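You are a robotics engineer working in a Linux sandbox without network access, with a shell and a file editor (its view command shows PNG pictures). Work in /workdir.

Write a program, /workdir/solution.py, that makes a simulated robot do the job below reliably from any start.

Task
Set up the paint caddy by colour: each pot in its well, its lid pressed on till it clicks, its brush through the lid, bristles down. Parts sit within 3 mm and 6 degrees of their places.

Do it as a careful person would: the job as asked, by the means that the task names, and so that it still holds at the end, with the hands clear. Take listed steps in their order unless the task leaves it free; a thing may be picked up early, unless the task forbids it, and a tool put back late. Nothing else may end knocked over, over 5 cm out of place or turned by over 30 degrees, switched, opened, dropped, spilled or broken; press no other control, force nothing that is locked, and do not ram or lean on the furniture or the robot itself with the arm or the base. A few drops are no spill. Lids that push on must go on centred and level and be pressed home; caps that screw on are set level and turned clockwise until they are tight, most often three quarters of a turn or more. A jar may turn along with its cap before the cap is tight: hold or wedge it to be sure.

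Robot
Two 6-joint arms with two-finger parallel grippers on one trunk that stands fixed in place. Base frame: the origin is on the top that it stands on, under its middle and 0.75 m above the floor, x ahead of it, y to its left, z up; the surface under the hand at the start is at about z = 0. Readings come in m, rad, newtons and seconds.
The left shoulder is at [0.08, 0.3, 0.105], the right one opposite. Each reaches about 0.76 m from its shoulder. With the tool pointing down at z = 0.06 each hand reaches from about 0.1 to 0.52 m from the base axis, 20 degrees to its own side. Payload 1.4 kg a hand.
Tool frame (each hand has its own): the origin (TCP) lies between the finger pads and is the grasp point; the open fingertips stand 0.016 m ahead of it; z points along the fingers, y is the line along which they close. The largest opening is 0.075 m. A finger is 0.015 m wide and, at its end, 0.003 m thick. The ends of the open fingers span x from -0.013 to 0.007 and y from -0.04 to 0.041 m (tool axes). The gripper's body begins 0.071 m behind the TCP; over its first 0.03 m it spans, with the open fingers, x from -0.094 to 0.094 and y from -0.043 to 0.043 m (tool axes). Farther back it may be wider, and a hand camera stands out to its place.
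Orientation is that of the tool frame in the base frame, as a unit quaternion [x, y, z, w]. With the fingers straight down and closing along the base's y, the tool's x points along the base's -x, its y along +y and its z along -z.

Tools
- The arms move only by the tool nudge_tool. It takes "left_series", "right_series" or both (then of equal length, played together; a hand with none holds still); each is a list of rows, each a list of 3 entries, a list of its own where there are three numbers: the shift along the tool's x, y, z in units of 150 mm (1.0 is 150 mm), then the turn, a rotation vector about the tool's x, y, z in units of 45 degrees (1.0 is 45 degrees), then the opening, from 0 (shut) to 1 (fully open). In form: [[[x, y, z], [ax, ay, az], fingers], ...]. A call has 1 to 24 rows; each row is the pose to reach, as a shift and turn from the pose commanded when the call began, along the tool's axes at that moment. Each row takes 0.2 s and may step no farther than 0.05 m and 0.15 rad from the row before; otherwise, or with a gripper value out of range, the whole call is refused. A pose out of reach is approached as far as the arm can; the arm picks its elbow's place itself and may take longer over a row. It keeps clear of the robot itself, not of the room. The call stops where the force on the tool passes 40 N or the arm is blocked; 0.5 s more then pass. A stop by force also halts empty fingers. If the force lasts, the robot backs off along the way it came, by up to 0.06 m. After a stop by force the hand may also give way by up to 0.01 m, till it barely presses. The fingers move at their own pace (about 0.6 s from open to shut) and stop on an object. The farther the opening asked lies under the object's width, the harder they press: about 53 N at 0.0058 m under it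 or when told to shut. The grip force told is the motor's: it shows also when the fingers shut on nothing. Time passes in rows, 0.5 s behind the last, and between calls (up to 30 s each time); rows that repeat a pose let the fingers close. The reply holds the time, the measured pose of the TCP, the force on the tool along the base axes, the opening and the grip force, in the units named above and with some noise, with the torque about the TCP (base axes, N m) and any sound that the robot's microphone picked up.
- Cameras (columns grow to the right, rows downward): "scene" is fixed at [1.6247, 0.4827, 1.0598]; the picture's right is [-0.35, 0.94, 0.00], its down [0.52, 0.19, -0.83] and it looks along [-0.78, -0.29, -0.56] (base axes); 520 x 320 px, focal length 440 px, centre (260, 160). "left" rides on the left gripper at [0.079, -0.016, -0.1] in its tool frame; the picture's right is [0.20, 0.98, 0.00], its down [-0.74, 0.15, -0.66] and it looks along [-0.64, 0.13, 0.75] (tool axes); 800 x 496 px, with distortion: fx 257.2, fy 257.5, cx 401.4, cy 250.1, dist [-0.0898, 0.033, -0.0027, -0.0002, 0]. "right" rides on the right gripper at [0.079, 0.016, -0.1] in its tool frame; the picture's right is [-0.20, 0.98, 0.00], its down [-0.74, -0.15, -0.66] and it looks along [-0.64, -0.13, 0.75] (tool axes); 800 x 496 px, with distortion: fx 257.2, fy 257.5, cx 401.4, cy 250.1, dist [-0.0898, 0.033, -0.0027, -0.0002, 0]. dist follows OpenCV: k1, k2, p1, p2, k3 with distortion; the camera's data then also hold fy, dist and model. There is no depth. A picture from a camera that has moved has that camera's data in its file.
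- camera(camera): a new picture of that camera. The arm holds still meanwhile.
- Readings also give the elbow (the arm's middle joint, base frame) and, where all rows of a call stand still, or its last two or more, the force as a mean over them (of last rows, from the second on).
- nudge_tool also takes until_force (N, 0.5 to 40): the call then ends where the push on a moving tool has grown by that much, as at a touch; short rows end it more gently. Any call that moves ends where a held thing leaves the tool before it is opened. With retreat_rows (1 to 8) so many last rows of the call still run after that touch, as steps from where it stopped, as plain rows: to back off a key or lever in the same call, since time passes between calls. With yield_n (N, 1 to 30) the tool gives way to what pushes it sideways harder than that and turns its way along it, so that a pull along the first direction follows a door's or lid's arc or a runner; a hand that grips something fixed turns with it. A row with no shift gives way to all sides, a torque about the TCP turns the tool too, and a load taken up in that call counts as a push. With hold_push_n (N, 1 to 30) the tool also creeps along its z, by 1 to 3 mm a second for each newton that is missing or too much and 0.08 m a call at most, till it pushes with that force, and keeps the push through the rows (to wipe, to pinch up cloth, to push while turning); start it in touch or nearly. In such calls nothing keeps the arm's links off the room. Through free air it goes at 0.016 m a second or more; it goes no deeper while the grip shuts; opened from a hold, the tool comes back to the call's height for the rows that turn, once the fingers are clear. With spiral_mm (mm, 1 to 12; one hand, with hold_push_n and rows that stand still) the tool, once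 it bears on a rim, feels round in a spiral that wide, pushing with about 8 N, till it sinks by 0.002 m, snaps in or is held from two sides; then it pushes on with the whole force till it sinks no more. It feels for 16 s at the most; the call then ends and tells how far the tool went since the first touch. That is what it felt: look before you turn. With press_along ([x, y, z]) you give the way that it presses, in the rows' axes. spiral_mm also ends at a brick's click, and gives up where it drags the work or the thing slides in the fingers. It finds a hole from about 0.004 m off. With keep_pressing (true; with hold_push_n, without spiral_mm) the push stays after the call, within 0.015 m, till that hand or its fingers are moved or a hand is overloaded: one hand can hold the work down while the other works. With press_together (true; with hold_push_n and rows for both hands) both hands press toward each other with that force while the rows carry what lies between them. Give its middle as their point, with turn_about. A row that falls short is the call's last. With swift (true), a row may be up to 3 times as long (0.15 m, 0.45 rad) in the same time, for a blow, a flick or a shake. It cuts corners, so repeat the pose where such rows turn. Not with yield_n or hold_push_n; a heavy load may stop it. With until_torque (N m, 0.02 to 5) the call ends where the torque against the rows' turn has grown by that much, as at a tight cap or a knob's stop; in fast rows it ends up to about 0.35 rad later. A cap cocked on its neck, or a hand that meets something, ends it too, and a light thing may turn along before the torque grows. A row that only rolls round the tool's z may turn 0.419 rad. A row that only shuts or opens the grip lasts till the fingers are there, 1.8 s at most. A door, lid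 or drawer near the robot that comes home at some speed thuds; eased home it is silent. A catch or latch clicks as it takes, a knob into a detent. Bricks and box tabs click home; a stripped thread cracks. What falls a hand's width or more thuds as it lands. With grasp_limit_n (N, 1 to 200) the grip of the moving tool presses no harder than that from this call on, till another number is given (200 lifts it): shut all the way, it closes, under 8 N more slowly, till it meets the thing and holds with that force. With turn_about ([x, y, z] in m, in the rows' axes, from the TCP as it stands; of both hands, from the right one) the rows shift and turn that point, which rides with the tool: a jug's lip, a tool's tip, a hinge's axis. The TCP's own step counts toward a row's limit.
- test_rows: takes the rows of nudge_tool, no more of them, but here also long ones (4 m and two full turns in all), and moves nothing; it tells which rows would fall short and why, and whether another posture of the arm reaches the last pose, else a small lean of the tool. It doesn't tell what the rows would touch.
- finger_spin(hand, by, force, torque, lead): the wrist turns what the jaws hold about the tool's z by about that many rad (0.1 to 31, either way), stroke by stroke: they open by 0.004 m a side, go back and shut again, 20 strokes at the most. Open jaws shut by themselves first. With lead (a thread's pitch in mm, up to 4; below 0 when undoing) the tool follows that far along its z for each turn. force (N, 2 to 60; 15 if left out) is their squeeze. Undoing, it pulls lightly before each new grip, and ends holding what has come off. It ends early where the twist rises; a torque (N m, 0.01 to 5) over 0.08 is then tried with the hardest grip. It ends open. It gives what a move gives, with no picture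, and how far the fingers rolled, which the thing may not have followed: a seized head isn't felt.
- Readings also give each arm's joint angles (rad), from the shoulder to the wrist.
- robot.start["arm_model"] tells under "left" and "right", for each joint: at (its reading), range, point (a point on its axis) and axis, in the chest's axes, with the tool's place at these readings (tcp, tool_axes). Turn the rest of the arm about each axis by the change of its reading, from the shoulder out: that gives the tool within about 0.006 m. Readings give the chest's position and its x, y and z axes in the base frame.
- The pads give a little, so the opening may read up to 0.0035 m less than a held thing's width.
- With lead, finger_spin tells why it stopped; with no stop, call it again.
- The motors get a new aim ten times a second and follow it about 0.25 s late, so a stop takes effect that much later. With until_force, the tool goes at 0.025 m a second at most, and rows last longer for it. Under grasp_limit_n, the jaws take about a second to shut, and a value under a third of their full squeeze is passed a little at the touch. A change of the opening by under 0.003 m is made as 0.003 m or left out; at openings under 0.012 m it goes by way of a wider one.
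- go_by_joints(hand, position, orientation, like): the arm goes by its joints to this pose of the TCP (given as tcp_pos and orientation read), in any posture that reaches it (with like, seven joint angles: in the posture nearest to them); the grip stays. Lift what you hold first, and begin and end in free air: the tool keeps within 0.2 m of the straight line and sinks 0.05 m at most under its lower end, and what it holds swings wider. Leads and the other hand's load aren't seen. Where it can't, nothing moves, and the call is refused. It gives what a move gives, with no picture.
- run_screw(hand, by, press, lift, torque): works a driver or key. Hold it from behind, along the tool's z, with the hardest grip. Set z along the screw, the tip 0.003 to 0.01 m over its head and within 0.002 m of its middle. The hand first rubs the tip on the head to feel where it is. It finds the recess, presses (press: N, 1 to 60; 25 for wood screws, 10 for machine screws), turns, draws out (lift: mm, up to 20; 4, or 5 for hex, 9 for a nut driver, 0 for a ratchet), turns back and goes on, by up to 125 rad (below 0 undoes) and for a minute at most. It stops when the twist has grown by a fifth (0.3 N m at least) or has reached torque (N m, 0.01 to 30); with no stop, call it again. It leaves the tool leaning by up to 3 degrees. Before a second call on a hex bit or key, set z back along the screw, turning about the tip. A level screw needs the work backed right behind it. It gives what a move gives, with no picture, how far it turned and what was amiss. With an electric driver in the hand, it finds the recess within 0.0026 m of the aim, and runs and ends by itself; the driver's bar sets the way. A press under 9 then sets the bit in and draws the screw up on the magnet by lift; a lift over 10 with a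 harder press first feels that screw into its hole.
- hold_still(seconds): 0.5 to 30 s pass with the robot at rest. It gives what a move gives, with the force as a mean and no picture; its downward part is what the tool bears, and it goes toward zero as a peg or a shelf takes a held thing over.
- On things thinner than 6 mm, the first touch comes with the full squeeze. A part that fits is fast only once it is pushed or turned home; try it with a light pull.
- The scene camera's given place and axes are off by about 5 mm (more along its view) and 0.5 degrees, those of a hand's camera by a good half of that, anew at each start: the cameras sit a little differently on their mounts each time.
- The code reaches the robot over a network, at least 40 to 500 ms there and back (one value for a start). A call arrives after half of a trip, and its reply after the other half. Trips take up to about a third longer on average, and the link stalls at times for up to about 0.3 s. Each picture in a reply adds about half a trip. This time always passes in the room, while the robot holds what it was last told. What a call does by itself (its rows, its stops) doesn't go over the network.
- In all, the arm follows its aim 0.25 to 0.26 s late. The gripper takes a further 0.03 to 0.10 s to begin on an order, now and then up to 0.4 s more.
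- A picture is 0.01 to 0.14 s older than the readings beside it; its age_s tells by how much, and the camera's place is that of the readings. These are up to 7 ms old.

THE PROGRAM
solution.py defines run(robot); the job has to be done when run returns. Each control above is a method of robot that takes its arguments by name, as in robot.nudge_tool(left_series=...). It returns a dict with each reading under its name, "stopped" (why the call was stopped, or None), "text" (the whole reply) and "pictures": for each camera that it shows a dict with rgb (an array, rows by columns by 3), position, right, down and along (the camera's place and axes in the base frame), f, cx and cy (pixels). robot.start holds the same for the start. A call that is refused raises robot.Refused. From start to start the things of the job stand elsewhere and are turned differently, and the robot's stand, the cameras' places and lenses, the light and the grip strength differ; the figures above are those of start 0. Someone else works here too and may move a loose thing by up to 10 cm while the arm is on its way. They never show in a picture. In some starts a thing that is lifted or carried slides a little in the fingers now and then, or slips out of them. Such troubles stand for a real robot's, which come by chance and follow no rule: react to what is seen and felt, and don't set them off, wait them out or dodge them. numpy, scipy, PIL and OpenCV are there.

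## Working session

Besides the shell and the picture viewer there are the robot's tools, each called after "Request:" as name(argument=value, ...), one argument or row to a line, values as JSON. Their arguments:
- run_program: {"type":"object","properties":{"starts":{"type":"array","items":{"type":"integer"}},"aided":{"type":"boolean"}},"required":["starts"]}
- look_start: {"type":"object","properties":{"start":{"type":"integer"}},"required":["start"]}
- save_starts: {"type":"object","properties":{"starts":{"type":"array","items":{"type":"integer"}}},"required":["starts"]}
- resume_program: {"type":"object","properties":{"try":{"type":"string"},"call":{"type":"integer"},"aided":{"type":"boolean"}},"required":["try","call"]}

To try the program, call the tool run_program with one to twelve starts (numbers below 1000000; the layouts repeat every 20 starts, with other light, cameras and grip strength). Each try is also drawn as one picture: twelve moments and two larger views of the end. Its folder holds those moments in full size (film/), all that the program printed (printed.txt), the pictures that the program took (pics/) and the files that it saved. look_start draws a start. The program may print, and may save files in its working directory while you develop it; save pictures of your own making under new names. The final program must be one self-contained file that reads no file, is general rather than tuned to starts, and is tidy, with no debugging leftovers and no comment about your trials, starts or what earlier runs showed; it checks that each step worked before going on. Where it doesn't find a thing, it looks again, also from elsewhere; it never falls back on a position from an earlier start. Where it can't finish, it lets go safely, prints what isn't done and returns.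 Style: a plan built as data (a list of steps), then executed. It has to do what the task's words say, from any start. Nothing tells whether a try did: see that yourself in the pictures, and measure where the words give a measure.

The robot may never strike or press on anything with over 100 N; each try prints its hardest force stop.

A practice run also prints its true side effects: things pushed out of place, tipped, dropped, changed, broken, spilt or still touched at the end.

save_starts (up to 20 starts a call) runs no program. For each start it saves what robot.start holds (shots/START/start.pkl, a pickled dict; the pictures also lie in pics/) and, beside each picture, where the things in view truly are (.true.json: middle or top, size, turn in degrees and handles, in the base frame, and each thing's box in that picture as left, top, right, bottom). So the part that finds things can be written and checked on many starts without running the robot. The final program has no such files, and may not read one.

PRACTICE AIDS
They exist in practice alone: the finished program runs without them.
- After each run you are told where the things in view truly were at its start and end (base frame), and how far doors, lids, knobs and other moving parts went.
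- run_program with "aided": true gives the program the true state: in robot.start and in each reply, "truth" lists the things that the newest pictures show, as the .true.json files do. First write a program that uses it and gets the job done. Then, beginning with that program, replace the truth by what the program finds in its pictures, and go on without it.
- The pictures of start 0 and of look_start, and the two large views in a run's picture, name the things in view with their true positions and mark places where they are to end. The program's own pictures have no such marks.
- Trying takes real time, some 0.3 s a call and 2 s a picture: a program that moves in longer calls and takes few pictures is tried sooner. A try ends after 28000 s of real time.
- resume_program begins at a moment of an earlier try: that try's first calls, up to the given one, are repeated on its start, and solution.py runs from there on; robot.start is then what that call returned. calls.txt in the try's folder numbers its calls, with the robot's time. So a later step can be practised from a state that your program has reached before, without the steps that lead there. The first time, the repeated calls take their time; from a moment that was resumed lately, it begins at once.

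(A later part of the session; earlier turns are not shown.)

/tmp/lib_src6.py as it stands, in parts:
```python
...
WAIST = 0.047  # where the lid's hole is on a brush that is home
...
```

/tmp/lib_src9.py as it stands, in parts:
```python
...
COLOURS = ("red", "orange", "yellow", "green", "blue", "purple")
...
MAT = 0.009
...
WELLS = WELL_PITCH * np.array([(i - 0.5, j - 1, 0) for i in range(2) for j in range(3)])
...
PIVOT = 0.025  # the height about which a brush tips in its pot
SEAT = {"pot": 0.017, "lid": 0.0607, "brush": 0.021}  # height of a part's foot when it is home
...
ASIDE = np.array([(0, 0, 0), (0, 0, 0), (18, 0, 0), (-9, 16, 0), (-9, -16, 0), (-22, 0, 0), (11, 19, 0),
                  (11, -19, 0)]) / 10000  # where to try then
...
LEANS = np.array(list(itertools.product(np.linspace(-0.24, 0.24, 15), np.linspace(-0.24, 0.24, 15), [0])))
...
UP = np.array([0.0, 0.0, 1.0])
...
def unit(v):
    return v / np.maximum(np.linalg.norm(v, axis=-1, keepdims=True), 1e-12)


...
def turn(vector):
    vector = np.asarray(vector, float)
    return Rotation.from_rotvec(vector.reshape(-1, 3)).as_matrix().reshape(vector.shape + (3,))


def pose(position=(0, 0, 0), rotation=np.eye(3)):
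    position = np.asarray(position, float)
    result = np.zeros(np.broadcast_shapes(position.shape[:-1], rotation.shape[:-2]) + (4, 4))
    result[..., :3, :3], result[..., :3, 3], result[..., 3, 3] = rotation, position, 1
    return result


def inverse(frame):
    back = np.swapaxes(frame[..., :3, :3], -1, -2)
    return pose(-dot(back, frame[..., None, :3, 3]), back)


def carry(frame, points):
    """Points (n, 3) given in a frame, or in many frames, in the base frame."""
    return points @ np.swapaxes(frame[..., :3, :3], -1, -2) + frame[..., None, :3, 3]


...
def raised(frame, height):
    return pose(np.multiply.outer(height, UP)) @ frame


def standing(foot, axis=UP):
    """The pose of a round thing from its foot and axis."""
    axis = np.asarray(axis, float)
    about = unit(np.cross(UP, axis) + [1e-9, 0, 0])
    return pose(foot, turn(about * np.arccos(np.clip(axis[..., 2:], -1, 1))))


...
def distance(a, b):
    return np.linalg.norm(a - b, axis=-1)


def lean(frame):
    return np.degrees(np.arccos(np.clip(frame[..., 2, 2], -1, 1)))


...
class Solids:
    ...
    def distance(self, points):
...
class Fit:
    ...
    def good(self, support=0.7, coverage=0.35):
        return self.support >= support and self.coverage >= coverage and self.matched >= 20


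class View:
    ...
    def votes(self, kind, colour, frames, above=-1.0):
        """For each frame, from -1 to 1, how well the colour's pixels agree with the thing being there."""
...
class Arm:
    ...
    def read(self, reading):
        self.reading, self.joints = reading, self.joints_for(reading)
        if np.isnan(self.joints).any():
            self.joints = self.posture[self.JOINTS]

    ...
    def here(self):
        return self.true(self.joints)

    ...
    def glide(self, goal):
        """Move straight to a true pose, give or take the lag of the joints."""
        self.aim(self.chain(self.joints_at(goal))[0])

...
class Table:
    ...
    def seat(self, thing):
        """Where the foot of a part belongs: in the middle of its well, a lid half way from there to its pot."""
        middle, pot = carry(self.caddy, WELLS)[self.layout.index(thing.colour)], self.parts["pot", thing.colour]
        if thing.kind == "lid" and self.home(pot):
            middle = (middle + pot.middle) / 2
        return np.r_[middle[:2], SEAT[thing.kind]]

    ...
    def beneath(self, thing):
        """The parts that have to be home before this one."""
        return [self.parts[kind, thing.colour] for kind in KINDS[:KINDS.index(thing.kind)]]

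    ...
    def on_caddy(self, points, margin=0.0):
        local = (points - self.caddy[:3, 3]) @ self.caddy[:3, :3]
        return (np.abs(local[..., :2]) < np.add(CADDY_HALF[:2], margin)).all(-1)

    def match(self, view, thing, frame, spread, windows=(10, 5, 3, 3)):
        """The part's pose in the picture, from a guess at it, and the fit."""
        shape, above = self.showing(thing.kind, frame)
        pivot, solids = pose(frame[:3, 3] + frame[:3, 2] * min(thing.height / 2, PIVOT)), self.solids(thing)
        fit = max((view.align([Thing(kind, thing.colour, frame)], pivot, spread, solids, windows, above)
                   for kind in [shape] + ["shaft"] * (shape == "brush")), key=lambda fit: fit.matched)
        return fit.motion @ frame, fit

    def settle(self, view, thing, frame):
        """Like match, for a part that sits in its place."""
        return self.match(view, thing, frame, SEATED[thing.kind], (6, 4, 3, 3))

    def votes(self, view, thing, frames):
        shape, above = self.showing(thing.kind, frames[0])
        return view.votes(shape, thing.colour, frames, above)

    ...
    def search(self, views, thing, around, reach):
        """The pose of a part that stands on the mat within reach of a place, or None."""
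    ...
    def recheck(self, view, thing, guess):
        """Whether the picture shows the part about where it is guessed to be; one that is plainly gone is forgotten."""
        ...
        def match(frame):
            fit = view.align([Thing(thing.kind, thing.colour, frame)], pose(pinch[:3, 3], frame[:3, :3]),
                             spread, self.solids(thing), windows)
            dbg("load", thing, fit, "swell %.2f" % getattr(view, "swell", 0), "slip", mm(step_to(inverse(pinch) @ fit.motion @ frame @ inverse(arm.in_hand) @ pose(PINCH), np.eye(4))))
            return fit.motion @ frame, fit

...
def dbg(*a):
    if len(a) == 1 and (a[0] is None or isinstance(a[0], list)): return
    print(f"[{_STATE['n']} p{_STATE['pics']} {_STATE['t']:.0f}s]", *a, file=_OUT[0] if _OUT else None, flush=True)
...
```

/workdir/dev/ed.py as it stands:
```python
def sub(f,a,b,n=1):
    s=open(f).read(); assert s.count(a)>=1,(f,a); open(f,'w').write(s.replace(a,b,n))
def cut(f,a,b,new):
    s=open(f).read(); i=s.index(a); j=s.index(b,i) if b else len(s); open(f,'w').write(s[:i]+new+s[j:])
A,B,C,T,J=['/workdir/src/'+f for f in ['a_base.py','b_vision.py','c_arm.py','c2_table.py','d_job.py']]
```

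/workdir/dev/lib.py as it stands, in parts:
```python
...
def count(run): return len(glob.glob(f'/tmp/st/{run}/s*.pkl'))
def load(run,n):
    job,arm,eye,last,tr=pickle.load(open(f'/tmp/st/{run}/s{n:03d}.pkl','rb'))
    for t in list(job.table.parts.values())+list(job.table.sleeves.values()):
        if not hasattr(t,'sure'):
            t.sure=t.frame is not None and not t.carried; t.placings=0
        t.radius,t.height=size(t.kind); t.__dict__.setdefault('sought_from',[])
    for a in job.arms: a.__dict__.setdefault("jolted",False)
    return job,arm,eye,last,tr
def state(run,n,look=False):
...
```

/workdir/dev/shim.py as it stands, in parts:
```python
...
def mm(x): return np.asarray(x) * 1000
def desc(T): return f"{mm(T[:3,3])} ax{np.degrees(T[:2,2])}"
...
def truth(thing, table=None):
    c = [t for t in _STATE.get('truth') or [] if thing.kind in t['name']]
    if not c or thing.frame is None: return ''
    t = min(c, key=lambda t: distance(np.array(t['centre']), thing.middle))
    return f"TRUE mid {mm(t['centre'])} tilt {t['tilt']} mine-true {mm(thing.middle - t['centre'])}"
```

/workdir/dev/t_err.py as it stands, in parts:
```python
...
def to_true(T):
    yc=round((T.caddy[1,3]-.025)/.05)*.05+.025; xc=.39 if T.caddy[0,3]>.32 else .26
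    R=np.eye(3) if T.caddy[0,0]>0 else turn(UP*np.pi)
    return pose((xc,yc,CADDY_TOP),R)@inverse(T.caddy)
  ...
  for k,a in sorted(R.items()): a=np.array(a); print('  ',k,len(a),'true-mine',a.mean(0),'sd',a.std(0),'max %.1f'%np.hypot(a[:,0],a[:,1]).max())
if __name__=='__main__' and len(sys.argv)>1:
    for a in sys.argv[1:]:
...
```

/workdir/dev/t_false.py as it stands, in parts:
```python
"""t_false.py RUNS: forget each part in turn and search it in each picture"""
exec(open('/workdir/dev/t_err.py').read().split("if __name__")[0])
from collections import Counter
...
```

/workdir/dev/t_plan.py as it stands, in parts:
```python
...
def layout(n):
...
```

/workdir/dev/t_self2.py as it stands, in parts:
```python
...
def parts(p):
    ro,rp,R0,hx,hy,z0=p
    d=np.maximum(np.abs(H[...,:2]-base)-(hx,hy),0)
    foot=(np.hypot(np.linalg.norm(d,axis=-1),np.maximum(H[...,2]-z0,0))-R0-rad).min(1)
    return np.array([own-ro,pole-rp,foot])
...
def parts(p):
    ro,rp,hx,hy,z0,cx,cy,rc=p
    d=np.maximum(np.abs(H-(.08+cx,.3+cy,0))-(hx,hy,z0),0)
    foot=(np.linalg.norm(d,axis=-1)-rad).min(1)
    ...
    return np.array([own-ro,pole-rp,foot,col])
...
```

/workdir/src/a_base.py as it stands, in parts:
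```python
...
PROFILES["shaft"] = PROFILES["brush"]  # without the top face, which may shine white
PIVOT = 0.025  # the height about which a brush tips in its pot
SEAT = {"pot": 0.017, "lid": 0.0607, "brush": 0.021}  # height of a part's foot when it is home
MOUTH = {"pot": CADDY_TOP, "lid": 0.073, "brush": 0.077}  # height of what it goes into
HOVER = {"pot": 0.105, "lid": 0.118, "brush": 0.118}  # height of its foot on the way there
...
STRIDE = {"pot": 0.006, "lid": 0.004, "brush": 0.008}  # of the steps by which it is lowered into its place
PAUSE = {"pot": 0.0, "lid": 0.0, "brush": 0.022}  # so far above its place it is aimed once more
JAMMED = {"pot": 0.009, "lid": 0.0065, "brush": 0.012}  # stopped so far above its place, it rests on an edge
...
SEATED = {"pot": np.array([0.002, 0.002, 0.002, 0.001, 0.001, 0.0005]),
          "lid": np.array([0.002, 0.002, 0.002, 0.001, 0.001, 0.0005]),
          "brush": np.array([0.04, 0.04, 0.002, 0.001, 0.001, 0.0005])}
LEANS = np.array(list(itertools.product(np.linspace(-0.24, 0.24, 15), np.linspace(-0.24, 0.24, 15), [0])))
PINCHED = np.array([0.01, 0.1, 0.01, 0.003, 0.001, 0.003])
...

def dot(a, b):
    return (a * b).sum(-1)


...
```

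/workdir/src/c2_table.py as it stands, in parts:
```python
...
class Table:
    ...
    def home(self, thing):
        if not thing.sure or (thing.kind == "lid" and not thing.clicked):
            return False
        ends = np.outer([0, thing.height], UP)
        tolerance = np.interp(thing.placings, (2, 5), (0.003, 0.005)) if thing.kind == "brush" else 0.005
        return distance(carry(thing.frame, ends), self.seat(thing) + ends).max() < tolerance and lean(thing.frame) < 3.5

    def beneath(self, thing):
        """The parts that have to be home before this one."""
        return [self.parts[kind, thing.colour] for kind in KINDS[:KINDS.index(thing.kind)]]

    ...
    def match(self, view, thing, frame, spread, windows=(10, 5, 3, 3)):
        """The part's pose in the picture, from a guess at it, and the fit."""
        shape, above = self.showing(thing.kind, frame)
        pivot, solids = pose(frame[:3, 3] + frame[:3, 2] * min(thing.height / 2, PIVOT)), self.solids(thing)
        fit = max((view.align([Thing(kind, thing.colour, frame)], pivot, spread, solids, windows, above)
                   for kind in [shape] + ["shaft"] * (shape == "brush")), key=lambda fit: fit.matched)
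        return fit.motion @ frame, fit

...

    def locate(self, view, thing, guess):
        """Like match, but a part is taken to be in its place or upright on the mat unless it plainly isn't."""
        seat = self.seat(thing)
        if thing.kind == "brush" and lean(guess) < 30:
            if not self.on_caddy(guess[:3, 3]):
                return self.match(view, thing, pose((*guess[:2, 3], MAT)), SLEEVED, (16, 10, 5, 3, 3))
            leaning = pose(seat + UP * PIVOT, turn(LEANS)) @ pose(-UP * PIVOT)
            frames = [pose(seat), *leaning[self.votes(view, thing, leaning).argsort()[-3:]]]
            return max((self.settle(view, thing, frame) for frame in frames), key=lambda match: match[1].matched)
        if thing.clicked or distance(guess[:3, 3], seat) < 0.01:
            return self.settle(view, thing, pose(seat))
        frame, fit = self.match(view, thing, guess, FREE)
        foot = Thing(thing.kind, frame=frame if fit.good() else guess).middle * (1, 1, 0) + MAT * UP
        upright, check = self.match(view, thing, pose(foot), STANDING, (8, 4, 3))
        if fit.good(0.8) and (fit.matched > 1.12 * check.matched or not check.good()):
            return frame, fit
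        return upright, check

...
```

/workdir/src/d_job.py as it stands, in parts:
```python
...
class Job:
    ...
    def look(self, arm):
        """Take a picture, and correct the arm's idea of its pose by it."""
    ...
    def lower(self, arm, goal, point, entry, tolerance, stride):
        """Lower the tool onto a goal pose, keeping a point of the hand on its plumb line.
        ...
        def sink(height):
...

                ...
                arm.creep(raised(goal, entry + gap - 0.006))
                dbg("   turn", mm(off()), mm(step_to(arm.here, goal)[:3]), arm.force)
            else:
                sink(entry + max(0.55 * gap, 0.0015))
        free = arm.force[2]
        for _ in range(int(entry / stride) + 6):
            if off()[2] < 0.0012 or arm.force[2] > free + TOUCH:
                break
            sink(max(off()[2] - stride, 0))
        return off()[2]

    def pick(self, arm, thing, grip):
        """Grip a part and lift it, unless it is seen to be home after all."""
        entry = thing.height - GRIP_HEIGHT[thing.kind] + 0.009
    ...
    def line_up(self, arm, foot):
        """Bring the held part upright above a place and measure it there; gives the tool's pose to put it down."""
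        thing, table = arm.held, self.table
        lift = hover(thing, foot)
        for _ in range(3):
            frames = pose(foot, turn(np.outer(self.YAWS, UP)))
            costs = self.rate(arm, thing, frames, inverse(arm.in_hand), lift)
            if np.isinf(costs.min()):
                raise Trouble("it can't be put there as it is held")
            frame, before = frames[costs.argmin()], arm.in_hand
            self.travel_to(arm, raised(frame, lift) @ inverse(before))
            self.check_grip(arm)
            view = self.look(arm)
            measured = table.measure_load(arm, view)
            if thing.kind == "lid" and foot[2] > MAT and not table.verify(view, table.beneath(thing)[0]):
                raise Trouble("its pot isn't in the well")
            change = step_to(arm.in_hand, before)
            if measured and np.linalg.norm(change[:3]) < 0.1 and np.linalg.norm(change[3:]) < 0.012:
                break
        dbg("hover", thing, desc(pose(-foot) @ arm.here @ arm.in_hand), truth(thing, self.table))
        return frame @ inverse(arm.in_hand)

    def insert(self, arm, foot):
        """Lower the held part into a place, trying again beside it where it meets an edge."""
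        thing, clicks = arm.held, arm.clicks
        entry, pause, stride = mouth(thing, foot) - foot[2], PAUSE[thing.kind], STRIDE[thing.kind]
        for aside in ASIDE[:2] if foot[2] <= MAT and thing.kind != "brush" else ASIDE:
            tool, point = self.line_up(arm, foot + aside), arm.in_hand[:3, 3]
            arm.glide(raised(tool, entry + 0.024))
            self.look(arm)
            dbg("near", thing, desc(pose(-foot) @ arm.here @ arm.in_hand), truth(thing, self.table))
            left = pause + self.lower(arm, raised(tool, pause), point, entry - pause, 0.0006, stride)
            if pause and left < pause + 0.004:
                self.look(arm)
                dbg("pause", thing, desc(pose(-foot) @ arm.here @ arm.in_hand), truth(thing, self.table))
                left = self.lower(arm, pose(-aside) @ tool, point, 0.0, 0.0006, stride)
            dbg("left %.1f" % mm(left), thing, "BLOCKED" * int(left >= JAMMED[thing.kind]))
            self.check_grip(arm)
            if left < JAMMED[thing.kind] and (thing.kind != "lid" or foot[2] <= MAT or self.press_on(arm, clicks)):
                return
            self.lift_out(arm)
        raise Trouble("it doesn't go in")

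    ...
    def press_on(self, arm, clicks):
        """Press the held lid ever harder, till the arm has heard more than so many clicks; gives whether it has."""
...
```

```bash
cd /workdir; export OMP_NUM_THREADS=1; cat > dev/t_seat.py <<'E'
# seated lids and brushes with wide priors against the truth; hand axes (along, outward) and base axes
exec(open('/workdir/dev/t_err.py').read().split("if __name__")[0])
for a in sys.argv[1:]:
    if '=' in a: exec(a)
runs=[a for a in sys.argv[1:] if a[0].isdigit()]; out=[]
for run in runs:
    for n in range(20,count(run)+1):
        job,arm,eye,last,tr=load(run,n); T=job.table
        if not tr or not T.on_caddy(arm.here[:3,3],.0) or not any(t.clicked for t in T.parts.values()): continue
        job,arm,v=state(run,n,'only'); T=job.table
        if not v.anchored: continue
        M=to_true(T); al=unit(-arm.here[:3,0]*(1,1,0)); R=np.array([al,np.cross(UP,al)*(-1 if arm.name=='right' else 1)])
        for c in COLOURS:
            w=carry(T.caddy,WELLS)[T.layout.index(c)]
            if distance(w[:2],arm.here[:2,3])>.02: continue
            wt=carry(M,w[None])[0]
            def true(kind):
                x=[x for x in tr if kind in x['name'] and distance(np.array(x['centre'][:2]),wt[:2])<.012 and abs(x['centre'][2]-dict(pot=.045,brush=.096)[kind])<.002]
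                return x[0] if x else None
            row=dict(run=run,n=n,c=c,arm=arm.name,held=bool(arm.held),R=R,tilt=np.degrees(np.arccos(-arm.here[2,2])),eye=v.eye[:3,3]-w)
            t=T.parts['lid',c]; p=true('pot')
            if t.clicked and t is not arm.held and p:
                f,fit=T.match(v,t,pose((*w[:2],SEAT['lid'])),np.array([.002,.002,.002,.004,.004,.0003]),(6,4,3,3))
                if fit.good(.7,.3): row.update(lid=(f[:3,3]-w)*(1,1,0),lidtrue=(p['centre']-wt)*(1,1,0))
            t=T.parts['brush',c]; b=true('brush')
            if b and not arm.held:
                f,fit=T.match(v,t,pose((*w[:2],SEAT['brush'])),np.array([.001,.001,.002,.004,.004,.0003]),(10,6,4,3,3))
                row.update(btilt=b['tilt'],btrue=(b['centre']-wt)*(1,1,0))
                if fit.good(.7,.3): row.update(brush=(f[:3,3]-w)*(1,1,0))
            out.append(row)
pickle.dump(out,open('/tmp/seat_%s.pkl'%runs[0],'wb'))
E
cat > dev/t_seat2.py <<'E'
import pickle,glob,numpy as np
np.set_printoptions(precision=2,suppress=True,linewidth=200)
R=[r for f in glob.glob('/tmp/seat_*.pkl') for r in pickle.load(open(f,'rb'))]
def show(name,rows,a,b):
    if not rows: return
    e=np.array([r[b]-r[a] for r in rows])*1000; h=np.array([r['R']@(r[b]-r[a]) for r in rows])*1000
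    print('%-28s'%name,len(rows),'true-mine hand',h.mean(0),h.std(0),'base',e.mean(0)[:2],e.std(0)[:2])
for arm in ('left','right'):
    for held in (0,1):
        for lo,hi in ((0,27),(27,60)):
            show(f'lid {arm} held{held} tilt{lo}',[r for r in R if 'lid' in r and r['arm']==arm and r['held']==held and lo<=r['tilt']<hi],'lid','lidtrue')
    show(f'brush {arm}',[r for r in R if 'brush' in r and r['arm']==arm and r['btilt']==0],'brush','btrue')
for c in "red orange yellow green blue purple".split():
    show('lid '+c,[r for r in R if 'lid' in r and r['c']==c],'lid','lidtrue'); show('brush '+c,[r for r in R if 'brush' in r and r['c']==c and r['btilt']==0],'brush','btrue')
for run in sorted({r['run'] for r in R}):
    show('lid '+run,[r for r in R if 'lid' in r and r['run']==run],'lid','lidtrue'); show('   brush '+run,[r for r in R if 'brush' in r and r['run']==run and r['btilt']==0],'brush','btrue')
E
(python3 dev/t_seat.py 13_28 13_30 13_32 13_34 13_36 13_37 13_39 12_18 > /tmp/a.txt 2>&1 & python3 dev/t_seat.py 14_22 14_24 14_27 14_35 14_41 14_46 14_58 12_9 > /tmp/b.txt 2>&1; wait); cat /tmp/a.txt /tmp/b.txt | tail -5; python3 dev/t_seat2.py
```

```text
lid left held0 tilt0         11 true-mine hand [ 0.04 -0.12] [0.31 0.3 ] base [-0.03 -0.03] [0.32 0.31]
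lid left held0 tilt27        31 true-mine hand [0.05 0.16] [0.47 0.37] base [0.13 0.14] [0.49 0.34]
lid left held1 tilt27        61 true-mine hand [0.05 0.27] [0.48 0.52] base [0.22 0.22] [0.41 0.57]
brush left                   26 true-mine hand [-0.47  0.03] [0.96 0.66] base [-0.41  0.34] [0.83 0.78]
lid right held0 tilt0        75 true-mine hand [ 0.25 -0.08] [0.4 0.3] base [0.12 0.22] [0.39 0.33]
lid right held0 tilt27       93 true-mine hand [ 0.4  -0.09] [0.53 0.39] base [0.28 0.29] [0.46 0.49]
lid right held1 tilt27       129 true-mine hand [ 0.54 -0.23] [0.51 0.39] base [0.34 0.46] [0.47 0.45]
brush right                  68 true-mine hand [-0.04 -0.45] [0.77 0.48] base [-0.27  0.29] [0.75 0.56]
lid red                      66 true-mine hand [0.04 0.01] [0.53 0.45] base [0.02 0.15] [0.51 0.45]
brush red                    16 true-mine hand [-1.03 -0.2 ] [0.81 0.71] base [-1.01  0.29] [0.72 0.78]
lid orange                   70 true-mine hand [ 0.49 -0.15] [0.53 0.29] base [0.31 0.34] [0.46 0.45]
brush orange                 18 true-mine hand [ 0.29 -0.5 ] [0.7  0.55] base [-0.03  0.49] [0.66 0.67]
lid yellow                   64 true-mine hand [ 0.63 -0.09] [0.52 0.38] base [0.54 0.34] [0.42 0.49]
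brush yellow                 16 true-mine hand [ 0.21 -0.07] [0.52 0.36] base [0.15 0.16] [0.43 0.47]
lid green                    72 true-mine hand [ 0.18 -0.03] [0.41 0.52] base [0.08 0.18] [0.43 0.49]
brush green                  15 true-mine hand [-0.61 -0.47] [0.63 0.69] base [-0.8  -0.13] [0.65 0.62]
lid blue                     66 true-mine hand [ 0.36 -0.04] [0.41 0.45] base [0.25 0.44] [0.3  0.41]
brush blue                   16 true-mine hand [ 0.03 -0.3 ] [0.33 0.47] base [-0.16  0.38] [0.34 0.36]
lid purple                   62 true-mine hand [ 0.27 -0.05] [0.49 0.44] base [0.25 0.37] [0.37 0.4 ]
brush purple                 13 true-mine hand [ 0.1  -0.34] [1.05 0.5 ] base [0.   0.64] [0.94 0.42]
lid 12_18                    20 true-mine hand [ 0.04 -0.01] [0.21 0.26] base [ 0.01 -0.  ] [0.3  0.16]
   brush 12_18               5 true-mine hand [ 0.04 -0.44] [0.54 0.56] base [-0.39 -0.36] [0.33 0.64]
lid 12_9                     23 true-mine hand [0.37 0.18] [0.43 0.45] base [0.41 0.06] [0.37 0.5 ]
   brush 12_9                6 true-mine hand [-0.24 -0.35] [0.91 0.5 ] base [-0.37  0.07] [0.84 0.64]
lid 13_28                    18 true-mine hand [ 0.3  -0.07] [0.33 0.34] base [0.18 0.24] [0.35 0.33]
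   brush 13_28               5 true-mine hand [-0.16 -0.04] [1.01 0.39] base [-0.13  0.55] [0.68 0.65]
lid 13_30                    18 true-mine hand [ 0.42 -0.04] [0.49 0.54] base [0.29 0.49] [0.42 0.46]
   brush 13_30               5 true-mine hand [-0.18 -0.94] [0.43 0.5 ] base [-0.75  0.49] [0.63 0.37]
lid 13_32                    21 true-mine hand [ 0.44 -0.08] [0.47 0.29] base [0.28 0.29] [0.42 0.41]
   brush 13_32               6 true-mine hand [-0.2  -0.24] [0.81 0.5 ] base [-0.33  0.42] [0.65 0.55]
lid 13_34                    24 true-mine hand [ 0.66 -0.3 ] [0.31 0.41] base [0.36 0.64] [0.3  0.41]
   brush 13_34               5 true-mine hand [ 0.15 -0.59] [0.85 0.57] base [-0.17  0.54] [0.8  0.68]
lid 13_36                    20 true-mine hand [ 0.19 -0.29] [0.37 0.35] base [-0.04  0.34] [0.35 0.38]
   brush 13_36               5 true-mine hand [-0.1  -0.17] [0.39 0.47] base [-0.15  0.05] [0.44 0.44]
lid 13_37                    21 true-mine hand [ 0.2  -0.04] [0.36 0.34] base [0.16 0.16] [0.35 0.34]
   brush 13_37               6 true-mine hand [-0.19  0.04] [0.45 0.42] base [-0.12  0.09] [0.5  0.37]
lid 13_39                    21 true-mine hand [0.22 0.11] [0.44 0.32] base [ 0.25 -0.01] [0.4  0.37]
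   brush 13_39               5 true-mine hand [-0.63  0.14] [0.47 0.35] base [-0.43  0.01] [0.37 0.65]
lid 14_22                    29 true-mine hand [0.29 0.45] [0.85 0.62] base [0.51 0.83] [0.52 0.41]
   brush 14_22               6 true-mine hand [-0.51 -0.01] [1.16 0.82] base [-0.41  0.96] [1.08 0.09]
lid 14_24                    31 true-mine hand [ 0.25 -0.04] [0.69 0.37] base [0.21 0.47] [0.45 0.47]
   brush 14_24               7 true-mine hand [ 0.17 -0.09] [1.21 0.6 ] base [0.13 0.64] [0.93 0.77]
lid 14_27                    30 true-mine hand [0.68 0.05] [0.41 0.27] base [0.62 0.28] [0.37 0.33]
   brush 14_27               6 true-mine hand [ 0.58 -0.32] [0.64 0.48] base [0.37 0.73] [0.53 0.34]
lid 14_35                    33 true-mine hand [ 0.24 -0.42] [0.45 0.38] base [-0.05  0.44] [0.48 0.39]
   brush 14_35               9 true-mine hand [-0.21 -0.55] [0.53 0.49] base [-0.49  0.27] [0.72 0.19]
lid 14_41                    31 true-mine hand [ 0.19 -0.09] [0.56 0.19] base [0.14 0.12] [0.47 0.36]
   brush 14_41               7 true-mine hand [-0.81 -0.53] [1.05 0.41] base [-0.92 -0.05] [1.01 0.58]
lid 14_46                    30 true-mine hand [ 0.53 -0.15] [0.38 0.37] base [0.37 0.42] [0.32 0.4 ]
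   brush 14_46               6 true-mine hand [-0.29 -0.45] [0.71 0.38] base [-0.41  0.53] [0.47 0.51]
lid 14_58                    30 true-mine hand [ 0.17 -0.14] [0.47 0.33] base [ 0.05 -0.12] [0.47 0.38]
   brush 14_58               5 true-mine hand [ 0.13 -0.42] [0.38 0.6 ] base [-0.25 -0.31] [0.65 0.35]
```

```bash
cd /workdir; cat > /tmp/q.py <<'E'
import pickle,glob,numpy as np
np.set_printoptions(precision=1,suppress=True,linewidth=200)
R=[r for f in glob.glob('/tmp/seat_*.pkl') for r in pickle.load(open(f,'rb'))]
seen=set(); rows=[]
for r in R:
    if 'btrue' in r and 'lidtrue' in r:
        k=(r['run'],r['c'],tuple(np.round(r['btrue'],4)))
        if k in seen: continue
        seen.add(k); rows.append(r)
for t in sorted({r['btilt'] for r in rows}):
    x=[r for r in rows if r['btilt']==t]
    d=np.array([np.linalg.norm(r['btrue']-r['lidtrue']) for r in x])*1000
    print(t,len(x),'mid-pot',np.sort(d)[::max(1,len(d)//14)],'mean %.2f'%d.mean())
    if t>0:
        for r in x: print('      ',r['run'],r['n'],r['c'],'hand mid-pot',r['R']@(r['btrue']-r['lidtrue'])*1000,'pot',r['R']@r['lidtrue']*1000,'upright fit - lid',r['R']@(r['brush']-r['lid'])*1000 if 'brush' in r else None)
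x=[r for r in rows if r['btilt']==0 and 'brush' in r]
print(np.sort([np.linalg.norm(r['brush']-r['lid'])*1000 for r in x]))
E
python3 /tmp/q.py
```

```text
0 89 mid-pot [0.  0.  1.  1.  1.  1.  1.  1.  1.  1.  1.4 1.4 1.4 1.4 2. ] mean 1.05
1 5 mid-pot [0.  1.  1.  1.  1.4] mean 0.88
       13_34 66 red hand mid-pot [0. 0.] pot [ 2. -1.] upright fit - lid [1.8 0.6]
       13_36 64 blue hand mid-pot [0.8 0.6] pot [0.8 0.6] upright fit - lid [0.6 0.7]
       13_39 67 purple hand mid-pot [0.5 1.3] pot [ 0.4 -0.9] upright fit - lid [0.1 1.1]
       12_18 72 orange hand mid-pot [0.7 0.7] pot [ 1.4 -0. ] upright fit - lid [-0.7  0.8]
       14_58 85 purple hand mid-pot [-1.  -0.3] pot [1.  0.3] upright fit - lid [ 1.2 -0.1]
2 1 mid-pot [2.8] mean 2.83
       13_39 55 yellow hand mid-pot [-1.1 -2.6] pot [ 0. -0.] upright fit - lid [-2.  -3.9]
3 4 mid-pot [2.2 2.8 2.8 3.6] mean 2.87
       13_28 68 green hand mid-pot [2.8 0. ] pot [-0.7 -0.7] upright fit - lid [7.2 1.7]
       13_34 63 red hand mid-pot [-3.6 -0.3] pot [ 2. -1.] upright fit - lid [-5.2  0.9]
       13_37 69 green hand mid-pot [2.8 0. ] pot [-0.7 -0.7] upright fit - lid [7.7 1.1]
       12_18 69 orange hand mid-pot [-2.1 -0.7] pot [1.4 0. ] upright fit - lid [-6.5 -1.6]
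4 2 mid-pot [2.8 4.2] mean 3.54
       13_34 57 orange hand mid-pot [-4.1  1. ] pot [ 1.9 -1.2] upright fit - lid None
       12_9 68 green hand mid-pot [-2.8 -0. ] pot [0.7 0.7] upright fit - lid [-4.6  1.3]
5 1 mid-pot [3.2] mean 3.16
       13_32 66 blue hand mid-pot [-2.8 -1.4] pot [ 0.7 -0.7] upright fit - lid [-8.3 -2.5]
[0.1 0.1 0.2 0.3 0.3 0.3 0.4 0.4 0.4 0.6 0.7 0.7 0.7 0.8 0.8 0.8 0.8 0.8 0.8 0.9 0.9 0.9 0.9 0.9 0.9 0.9 0.9 0.9 1.  1.  1.  1.  1.  1.  1.  1.1 1.1 1.1 1.1 1.1 1.1 1.1 1.1 1.2 1.2 1.2 1.2 1.2 1.2
 1.3 1.3 1.3 1.3 1.4 1.4 1.5 1.5 1.5 1.5 1.5 1.5 1.5 1.5 1.5 1.5 1.6 1.6 1.6 1.7 1.7 1.7 1.7 1.7 1.7 1.8 1.8 1.8 1.9 2.  2.  2.1 2.3 2.3 2.4 2.6 2.7 2.7 2.8 4.1]
```

```bash
cd /workdir; cat > /tmp/q.py <<'E'
import glob,re,numpy as np
np.set_printoptions(precision=2,suppress=True,linewidth=200)
num=lambda s:np.array([float(x) for x in re.findall(r'-?\d+\.?\d*',s)])
R={}
for d in sorted(glob.glob('runs/01[567]_*')):
    if d.endswith('18'): continue
    L=open(d+'/dbg.txt').read().splitlines()
    for i,l in enumerate(L):
        m=re.search(r'\] left (\S+) (\w+) (pot|lid|brush) $',l)
        if not m: continue
        j=max(k for k in range(i) if ' near ' in L[k]); S=[num(x.split('s] ')[1]) for x in L[j:i] if ' sink ' in x]
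        row=list(S[-1][1:4])+[sum(s[0]==0 for s in S)]
        if m[3]=='lid':
            k=i+1; P=[]
            while ' press ' in L[k] or 'gap' in L[k] or 'heard' in L[k]:
                if ' press ' in L[k]: P.append(num(L[k].split('s] ')[1]))
                k+=1
            ch=[x for x in L[i:i+25] if 'check %s lid'%m[2] in x]
            if not P or not ch: continue
            free=[s for s in S if s[3]>3.2][-1]
            row+=list(free[1:3])+list(P[0][1:3])+list(num(ch[0].split('lid')[1])[:2])
        R.setdefault((m[3],m[2]),[]).append(row)
for k in sorted(R): a=np.array(R[k]); print(k,len(a),a.mean(0),a.std(0))
E
python3 /tmp/q.py
```

```text
('brush', 'blue') 38 [ 0.1  -0.18 -0.03  2.24] [0.6  0.63 0.85 0.87]
('brush', 'green') 48 [0.09 0.16 0.49 2.44] [0.58 0.68 0.63 1.58]
('brush', 'orange') 38 [-0.04 -0.11 -0.13  2.05] [0.52 0.54 0.93 0.6 ]
('brush', 'purple') 45 [ 0.11 -0.14  0.22  2.16] [0.6  0.51 0.67 1.07]
('brush', 'red') 65 [0.43 0.18 0.58 3.17] [0.84 0.76 0.84 1.93]
('brush', 'yellow') 39 [0.17 0.04 0.14 2.23] [0.6  0.49 0.72 1.12]
('lid', 'blue') 34 [ 0.16  0.19  1.17  1.97  0.12  0.2  -0.34 -0.27  0.07  0.44] [0.32 0.47 0.29 1.36 0.47 0.42 0.67 0.59 0.55 0.37]
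('lid', 'green') 34 [ 0.2   0.42  1.21  2.56 -0.07  0.14 -0.15  0.03  0.17  0.91] [0.46 0.37 0.27 1.75 0.56 0.57 0.76 0.66 0.35 0.27]
('lid', 'orange') 33 [0.7  0.54 1.01 2.58 0.04 0.01 0.42 0.15 0.37 0.47] [0.37 0.4  0.23 1.58 0.49 0.33 0.48 0.66 0.38 0.42]
('lid', 'purple') 34 [ 0.14  0.09  0.8   0.91 -0.02  0.03 -0.55 -0.2   0.21  0.39] [0.48 0.32 0.32 0.74 0.46 0.44 0.59 0.57 0.4  0.49]
('lid', 'red') 34 [ 0.69  0.63  1.31  4.62 -0.09  0.08  0.54  0.46  0.85  0.82] [0.35 0.38 0.37 1.68 0.52 0.46 0.62 0.76 0.4  0.35]
('lid', 'yellow') 34 [ 0.57  0.22  0.89  1.18  0.28  0.07  0.18 -0.11 -0.15  0.3 ] [0.79 0.43 0.91 0.98 0.55 0.36 0.94 0.85 0.51 0.44]
('pot', 'blue') 34 [ 0.08 -0.29  0.54  1.26] [0.43 0.47 0.58 0.74]
('pot', 'green') 34 [ 0.17 -0.09  1.07  2.09] [0.3  0.35 0.58 1.25]
('pot', 'orange') 34 [ 0.2  -0.05  0.55  1.21] [0.55 0.45 0.45 0.8 ]
('pot', 'purple') 34 [ 0.23 -0.28  0.54  1.56] [0.49 0.47 0.59 0.98]
('pot', 'red') 34 [ 0.17 -0.16  0.26  1.5 ] [0.47 0.4  0.51 0.74]
('pot', 'yellow') 39 [ 0.18 -0.23  0.42  1.15] [0.49 0.52 0.51 0.77]
```

```bash
cd /workdir; rm -rf /tmp/src_017; cp -r src /tmp/src_017; cat > /tmp/e.py <<'E'
exec(open('/workdir/dev/ed.py').read())
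sub(A,'PIVOT = 0.025  # the height about which a brush tips in its pot\nSEAT = {"pot": 0.017, "lid": 0.0607,','SEAT = {"pot": 0.017, "lid": 0.0605,')
sub(A,'MOUTH = {','''WAIST = 0.047  # where the lid's hole is on a brush that is home
PLAY = 0.001  # of a brush in that hole
TIPPED = 0.0035  # a brush whose top is farther from the middle of the hole doesn't stand on its foot
MOUTH = {''')
sub(A,'PAUSE = {"pot": 0.0, "lid": 0.0, "brush": 0.022}  # so far above its place it is aimed once more','PAUSE = {"pot": 0.0, "lid": 0.002, "brush": 0.022}  # so far above its place it is pressed, or aimed once more')
sub(A,'''"lid": np.array([0.002, 0.002, 0.002, 0.001, 0.001, 0.0005]),
          "brush": np.array([0.04, 0.04,''','''"lid": np.array([0.002, 0.002, 0.002, 0.002, 0.002, 0.0003]),
          "brush": np.array([0.06, 0.06,''')
sub(A,'np.linspace(-0.24, 0.24, 15), np.linspace(-0.24, 0.24, 15)','np.linspace(-0.36, 0.36, 19), np.linspace(-0.36, 0.36, 19)')
sub(A,'''def dot(a, b):''','''def capped(v, length):
    return unit(v) * min(np.linalg.norm(v), length)


def dot(a, b):''')
sub(T,'min(thing.height / 2, PIVOT)','min(thing.height / 2, WAIST)')
cut(T,'        ends = np.outer([0, thing.height], UP)','    def beneath','''        lenience = np.interp(thing.placings, (2, 5), (0.75, 1.0)) if thing.kind == "brush" else 1.5
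        off = distance(thing.middle, self.seat(thing) + UP * thing.height / 2)
        return off < 0.003 * lenience and lean(thing.frame) < 2.5 * lenience

''')
cut(T,'            leaning = pose(seat + UP * PIVOT','        if thing.clicked or','''            return self.stand_in_lid(view, thing)
''')
sub(T,'''    def locate(self, view, thing, guess):''','''    def hole(self, view, brush):
        """The middle of the hole in a brush's lid, measured anew, as the brush may have pushed the lid along."""
        lid = self.beneath(brush)[-1]
        found = lid.clicked and self.recheck(view, lid, lid.frame)
        return np.r_[(lid.middle if found else self.seat(brush))[:2], SEAT["brush"] + WAIST]

    def stand_in_lid(self, view, brush):
        """Like match, for a brush that stands upright in its lid or has tipped against the edge of the hole."""
        hole = self.hole(view, brush)
        leaning = pose(hole, turn(LEANS)) @ pose(-UP * WAIST)
        frames = [pose(hole - UP * WAIST), *leaning[self.votes(view, brush, leaning).argsort()[-3:]]]
        frame, fit = max((self.settle(view, brush, frame) for frame in frames), key=lambda match: match[1].matched)
        top = carry(frame, UP[None] * brush.height)[0]
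        aside = (top - hole) * (1, 1, 0)
        dbg("top", brush, mm(aside), "lid", mm(hole - self.seat(brush))[:2])
        waist = hole + capped(0.6 * aside, PLAY)
        axis = unit(top - waist) if np.linalg.norm(aside) > TIPPED else UP
        return standing(waist - axis * WAIST, axis), fit

    def locate(self, view, thing, guess):''')
open(T,'a').write('''
    def thread_load(self, arm, view):
        """Correct how the held brush is taken to sit in the fingers, knowing that it passes through its lid."""
        frame, hole = arm.held.frame, self.hole(view, arm.held)
        miss = hole - frame[:3, 3] - frame[:3, 2] * (hole[2] - frame[2, 3]) / frame[2, 2]
        dbg("thread", arm.held, "miss", mm(miss), "lid", mm(hole - self.seat(arm.held))[:2])
        arm.in_hand = inverse(arm.here) @ pose(miss - capped(miss, PLAY / 2)) @ frame
''')
sub(J,'''            sink(max(off()[2] - stride, 0))
        return off()[2]''','''            sink(max(off()[2] - stride, 0))
        for _ in range(3):
            if np.linalg.norm(off()[:2]) > tolerance and off()[2] < 0.003:
                sink(off()[2])
        return off()[2]''')
sub(J,'''"""Bring the held part upright above a place and measure it there; gives the tool's pose to put it down."""''','''"""Bring the held part upright above a place and measure it there; gives the pose to put it down in."""''')
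sub(J,'        return frame @ inverse(arm.in_hand)\n','        return frame\n')
cut(J,'            tool, point = self.line_up(arm, foot + aside)','            dbg("left','''            frame = self.line_up(arm, foot + aside)
            tool = frame @ inverse(arm.in_hand)
            arm.glide(raised(tool, entry + 0.024))
            self.look(arm)
            dbg("near", thing, desc(pose(-foot) @ arm.here @ arm.in_hand), truth(thing, self.table))
            left = pause + self.lower(arm, raised(tool, pause), arm.in_hand[:3, 3], entry - pause, 0.0006, stride)
            if thing.kind == "brush" and left < pause + 0.004:
                if on_caddy:
                    self.table.thread_load(arm, self.look(arm))
                dbg("pause", thing, desc(pose(-foot) @ arm.here @ arm.in_hand), truth(thing, self.table))
                tool = pose(-aside * on_caddy) @ frame @ inverse(arm.in_hand)
                left = self.lower(arm, tool, arm.in_hand[:3, 3], 0.0, 0.0006, stride)
''')
sub(J,'''        thing, clicks = arm.held, arm.clicks
        entry, pause''','''        thing, clicks, on_caddy = arm.held, arm.clicks, foot[2] > MAT
        entry, pause''')
sub(J,'for aside in ASIDE[:2] if foot[2] <= MAT and thing.kind != "brush" else ASIDE:','for aside in ASIDE if on_caddy or thing.kind == "brush" else ASIDE[:2]:')
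sub(J,'(thing.kind != "lid" or foot[2] <= MAT or self.press_on(arm, clicks))','(thing.kind != "lid" or not on_caddy or self.press_on(arm, clicks))')
E
python3 /tmp/e.py; python3 dev/build.py; grep -n "def insert" -A30 src/d_job.py; cat dev/shim.py
```

```text
296:    def insert(self, arm, foot):
297-        """Lower the held part into a place, trying again beside it where it meets an edge."""
298-        thing, clicks, on_caddy = arm.held, arm.clicks, foot[2] > MAT
299-        entry, pause, stride = mouth(thing, foot) - foot[2], PAUSE[thing.kind], STRIDE[thing.kind]
300-        for aside in ASIDE if on_caddy or thing.kind == "brush" else ASIDE[:2]:
301-            frame = self.line_up(arm, foot + aside)
302-            tool = frame @ inverse(arm.in_hand)
303-            arm.glide(raised(tool, entry + 0.024))
304-            self.look(arm)
305-            dbg("near", thing, desc(pose(-foot) @ arm.here @ arm.in_hand), truth(thing, self.table))
306-            left = pause + self.lower(arm, raised(tool, pause), arm.in_hand[:3, 3], entry - pause, 0.0006, stride)
307-            if thing.kind == "brush" and left < pause + 0.004:
308-                if on_caddy:
309-                    self.table.thread_load(arm, self.look(arm))
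310-                dbg("pause", thing, desc(pose(-foot) @ arm.here @ arm.in_hand), truth(thing, self.table))
311-                tool = pose(-aside * on_caddy) @ frame @ inverse(arm.in_hand)
312-                left = self.lower(arm, tool, arm.in_hand[:3, 3], 0.0, 0.0006, stride)
313-            dbg("left %.1f" % mm(left), thing, "BLOCKED" * int(left >= JAMMED[thing.kind]))
314-            self.check_grip(arm)
315-            if left < JAMMED[thing.kind] and (thing.kind != "lid" or not on_caddy or self.press_on(arm, clicks)):
316-                return
317-            self.lift_out(arm)
318-        raise Trouble("it doesn't go in")
319-
320-    def lift_out(self, arm):
321-        """Raise the held part straight up, clear of whatever it was to go into."""
322-        arm.jolted = True
323-        arm.glide(raised(arm.here, max(HOVER[arm.held.kind] - (arm.here @ arm.in_hand)[2, 3], 0.002)))
324-
325-    def press_on(self, arm, clicks):
326-        """Press the held lid ever harder, till the arm has heard more than so many clicks; gives whether it has."""


# ---- dev shim
import pickle as _pickle, time as _time, traceback as _tb
np.set_printoptions(precision=1, suppress=True, linewidth=200)
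_LOG = []
LIMIT = 1700
_STATE = {'t': 0, 'n': 0, 'pics': 0}
def dbg(*a):
    if len(a) == 1 and (a[0] is None or isinstance(a[0], list)): return
    print(f"[{_STATE['n']} p{_STATE['pics']} {_STATE['t']:.0f}s]", *a, file=_OUT[0] if _OUT else None, flush=True)
_OUT = []
def mm(x): return np.asarray(x) * 1000
def desc(T): return f"{mm(T[:3,3])} ax{np.degrees(T[:2,2])}"
class _Logged:
    def __init__(self, robot):
        self._r = robot; self.start = robot.start; self.Refused = robot.Refused
    def __getattr__(self, name):
        def call(**kw):
            if _STATE['t'] > LIMIT: raise SystemError('dev time limit')
            r = getattr(self._r, name)(**kw)
            _STATE['n'] += 1; _STATE['t'] = r.get('time') or _STATE['t']
            if name == 'camera': _STATE['pics'] += 1; _STATE['truth'] = r.get('truth')
            slim = dict(r); slim['pictures'] = {c: {k: v for k, v in p.items() if k != 'rgb'} for c, p in r.get('pictures', {}).items()}
            _LOG.append((name, kw, slim))
            extra = [l for l in r['text'].splitlines() if not any(l.startswith(p) for p in ('time', 'left_', 'right_', 'chest', 'taken', 'left joints', 'right joints', 'truth'))]
            if extra or r['stopped']: dbg('REPLY', name, r['stopped'], extra)
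            return r
        return call
_run = run
def run(robot):
    t = _time.time(); c = _time.process_time()
    if getattr(robot, 'replay', False) is not True: _OUT.append(open('dbg.txt', 'w'))
    try:
        _run(_Logged(robot))
    except Exception:
        _tb.print_exc(); print(_tb.format_exc())
    finally:
        for v in _KEPT: keep(v)
        if getattr(robot, 'replay', False) is not True:
            _pickle.dump((robot.start, _LOG), open('log.pkl', 'wb'))
        print('real', round(_time.time() - t), 'cpu', round(_time.process_time() - c), 'sim', round(_STATE['t']))
Fit.__repr__ = lambda f: f"<{f.matched} s{f.support:.2f} c{f.coverage:.2f}>"

_KEPT = []
KEEP_DIR = '.'
def draw(view, scale=1):
    im = cv2.resize(np.clip(view.image, 0, 255).astype(np.uint8)[..., ::-1], None, fx=scale, fy=scale, interpolation=cv2.INTER_CUBIC).copy()
    for here, m, t in getattr(view, 'drawn', []):
        for p, a, b in zip(here, m, t):
            cv2.circle(im, tuple(np.rint((p + .5) * scale - .5).astype(int).tolist()), 0 if scale < 2 else 1, (255, 255, 255) if a else (255, 0, 255) if b else (255, 255, 0), -1)
    return im
def keep(view):
    if KEEP_DIR != '.': cv2.imwrite(f"{KEEP_DIR}/p{view.number:03d}.png", draw(view, 2)[:700])
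_vinit = View.__init__
def _vi(self, *a):
    _vinit(self, *a); self.number = _STATE['pics']
View.__init__ = _vi

import sys as _sys, types as _types, base64 as _b64, zlib as _zlib
_mod = _types.ModuleType('sol'); _sys.modules['sol'] = _mod
for _c in (Job, Arm, Table, Thing, View, Solids):
    _c.__module__ = 'sol'; setattr(_mod, _c.__name__, _c)
def _gs(self):
    return {k: v for k, v in self.__dict__.items() if k != 'robot'}
Job.__getstate__ = Arm.__getstate__ = _gs
def checkpoint(job, **extra):
    extra.pop('view', None)
    if KEEP_DIR == '.': _pickle.dump((job, extra, dict(_STATE)), open(f"ck_{_STATE['n']:04d}.pkl", 'wb'))
    dbg('CHECKPOINT', _STATE['n'])
def restore(robot):
    job, extra, state = _pickle.loads(_zlib.decompress(_b64.b64decode(RESUME)))
    _STATE.update(state)
    job.robot = robot
    for a in job.arms: a.robot = robot
    return job, extra
def later(view):
    if KEEP_DIR != '.': _KEPT.append(view)
def truth(thing, table=None):
    c = [t for t in _STATE.get('truth') or [] if thing.kind in t['name']]
    if not c or thing.frame is None: return ''
    t = min(c, key=lambda t: distance(np.array(t['centre']), thing.middle))
    return f"TRUE mid {mm(t['centre'])} tilt {t['tilt']} mine-true {mm(thing.middle - t['centre'])}"
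```

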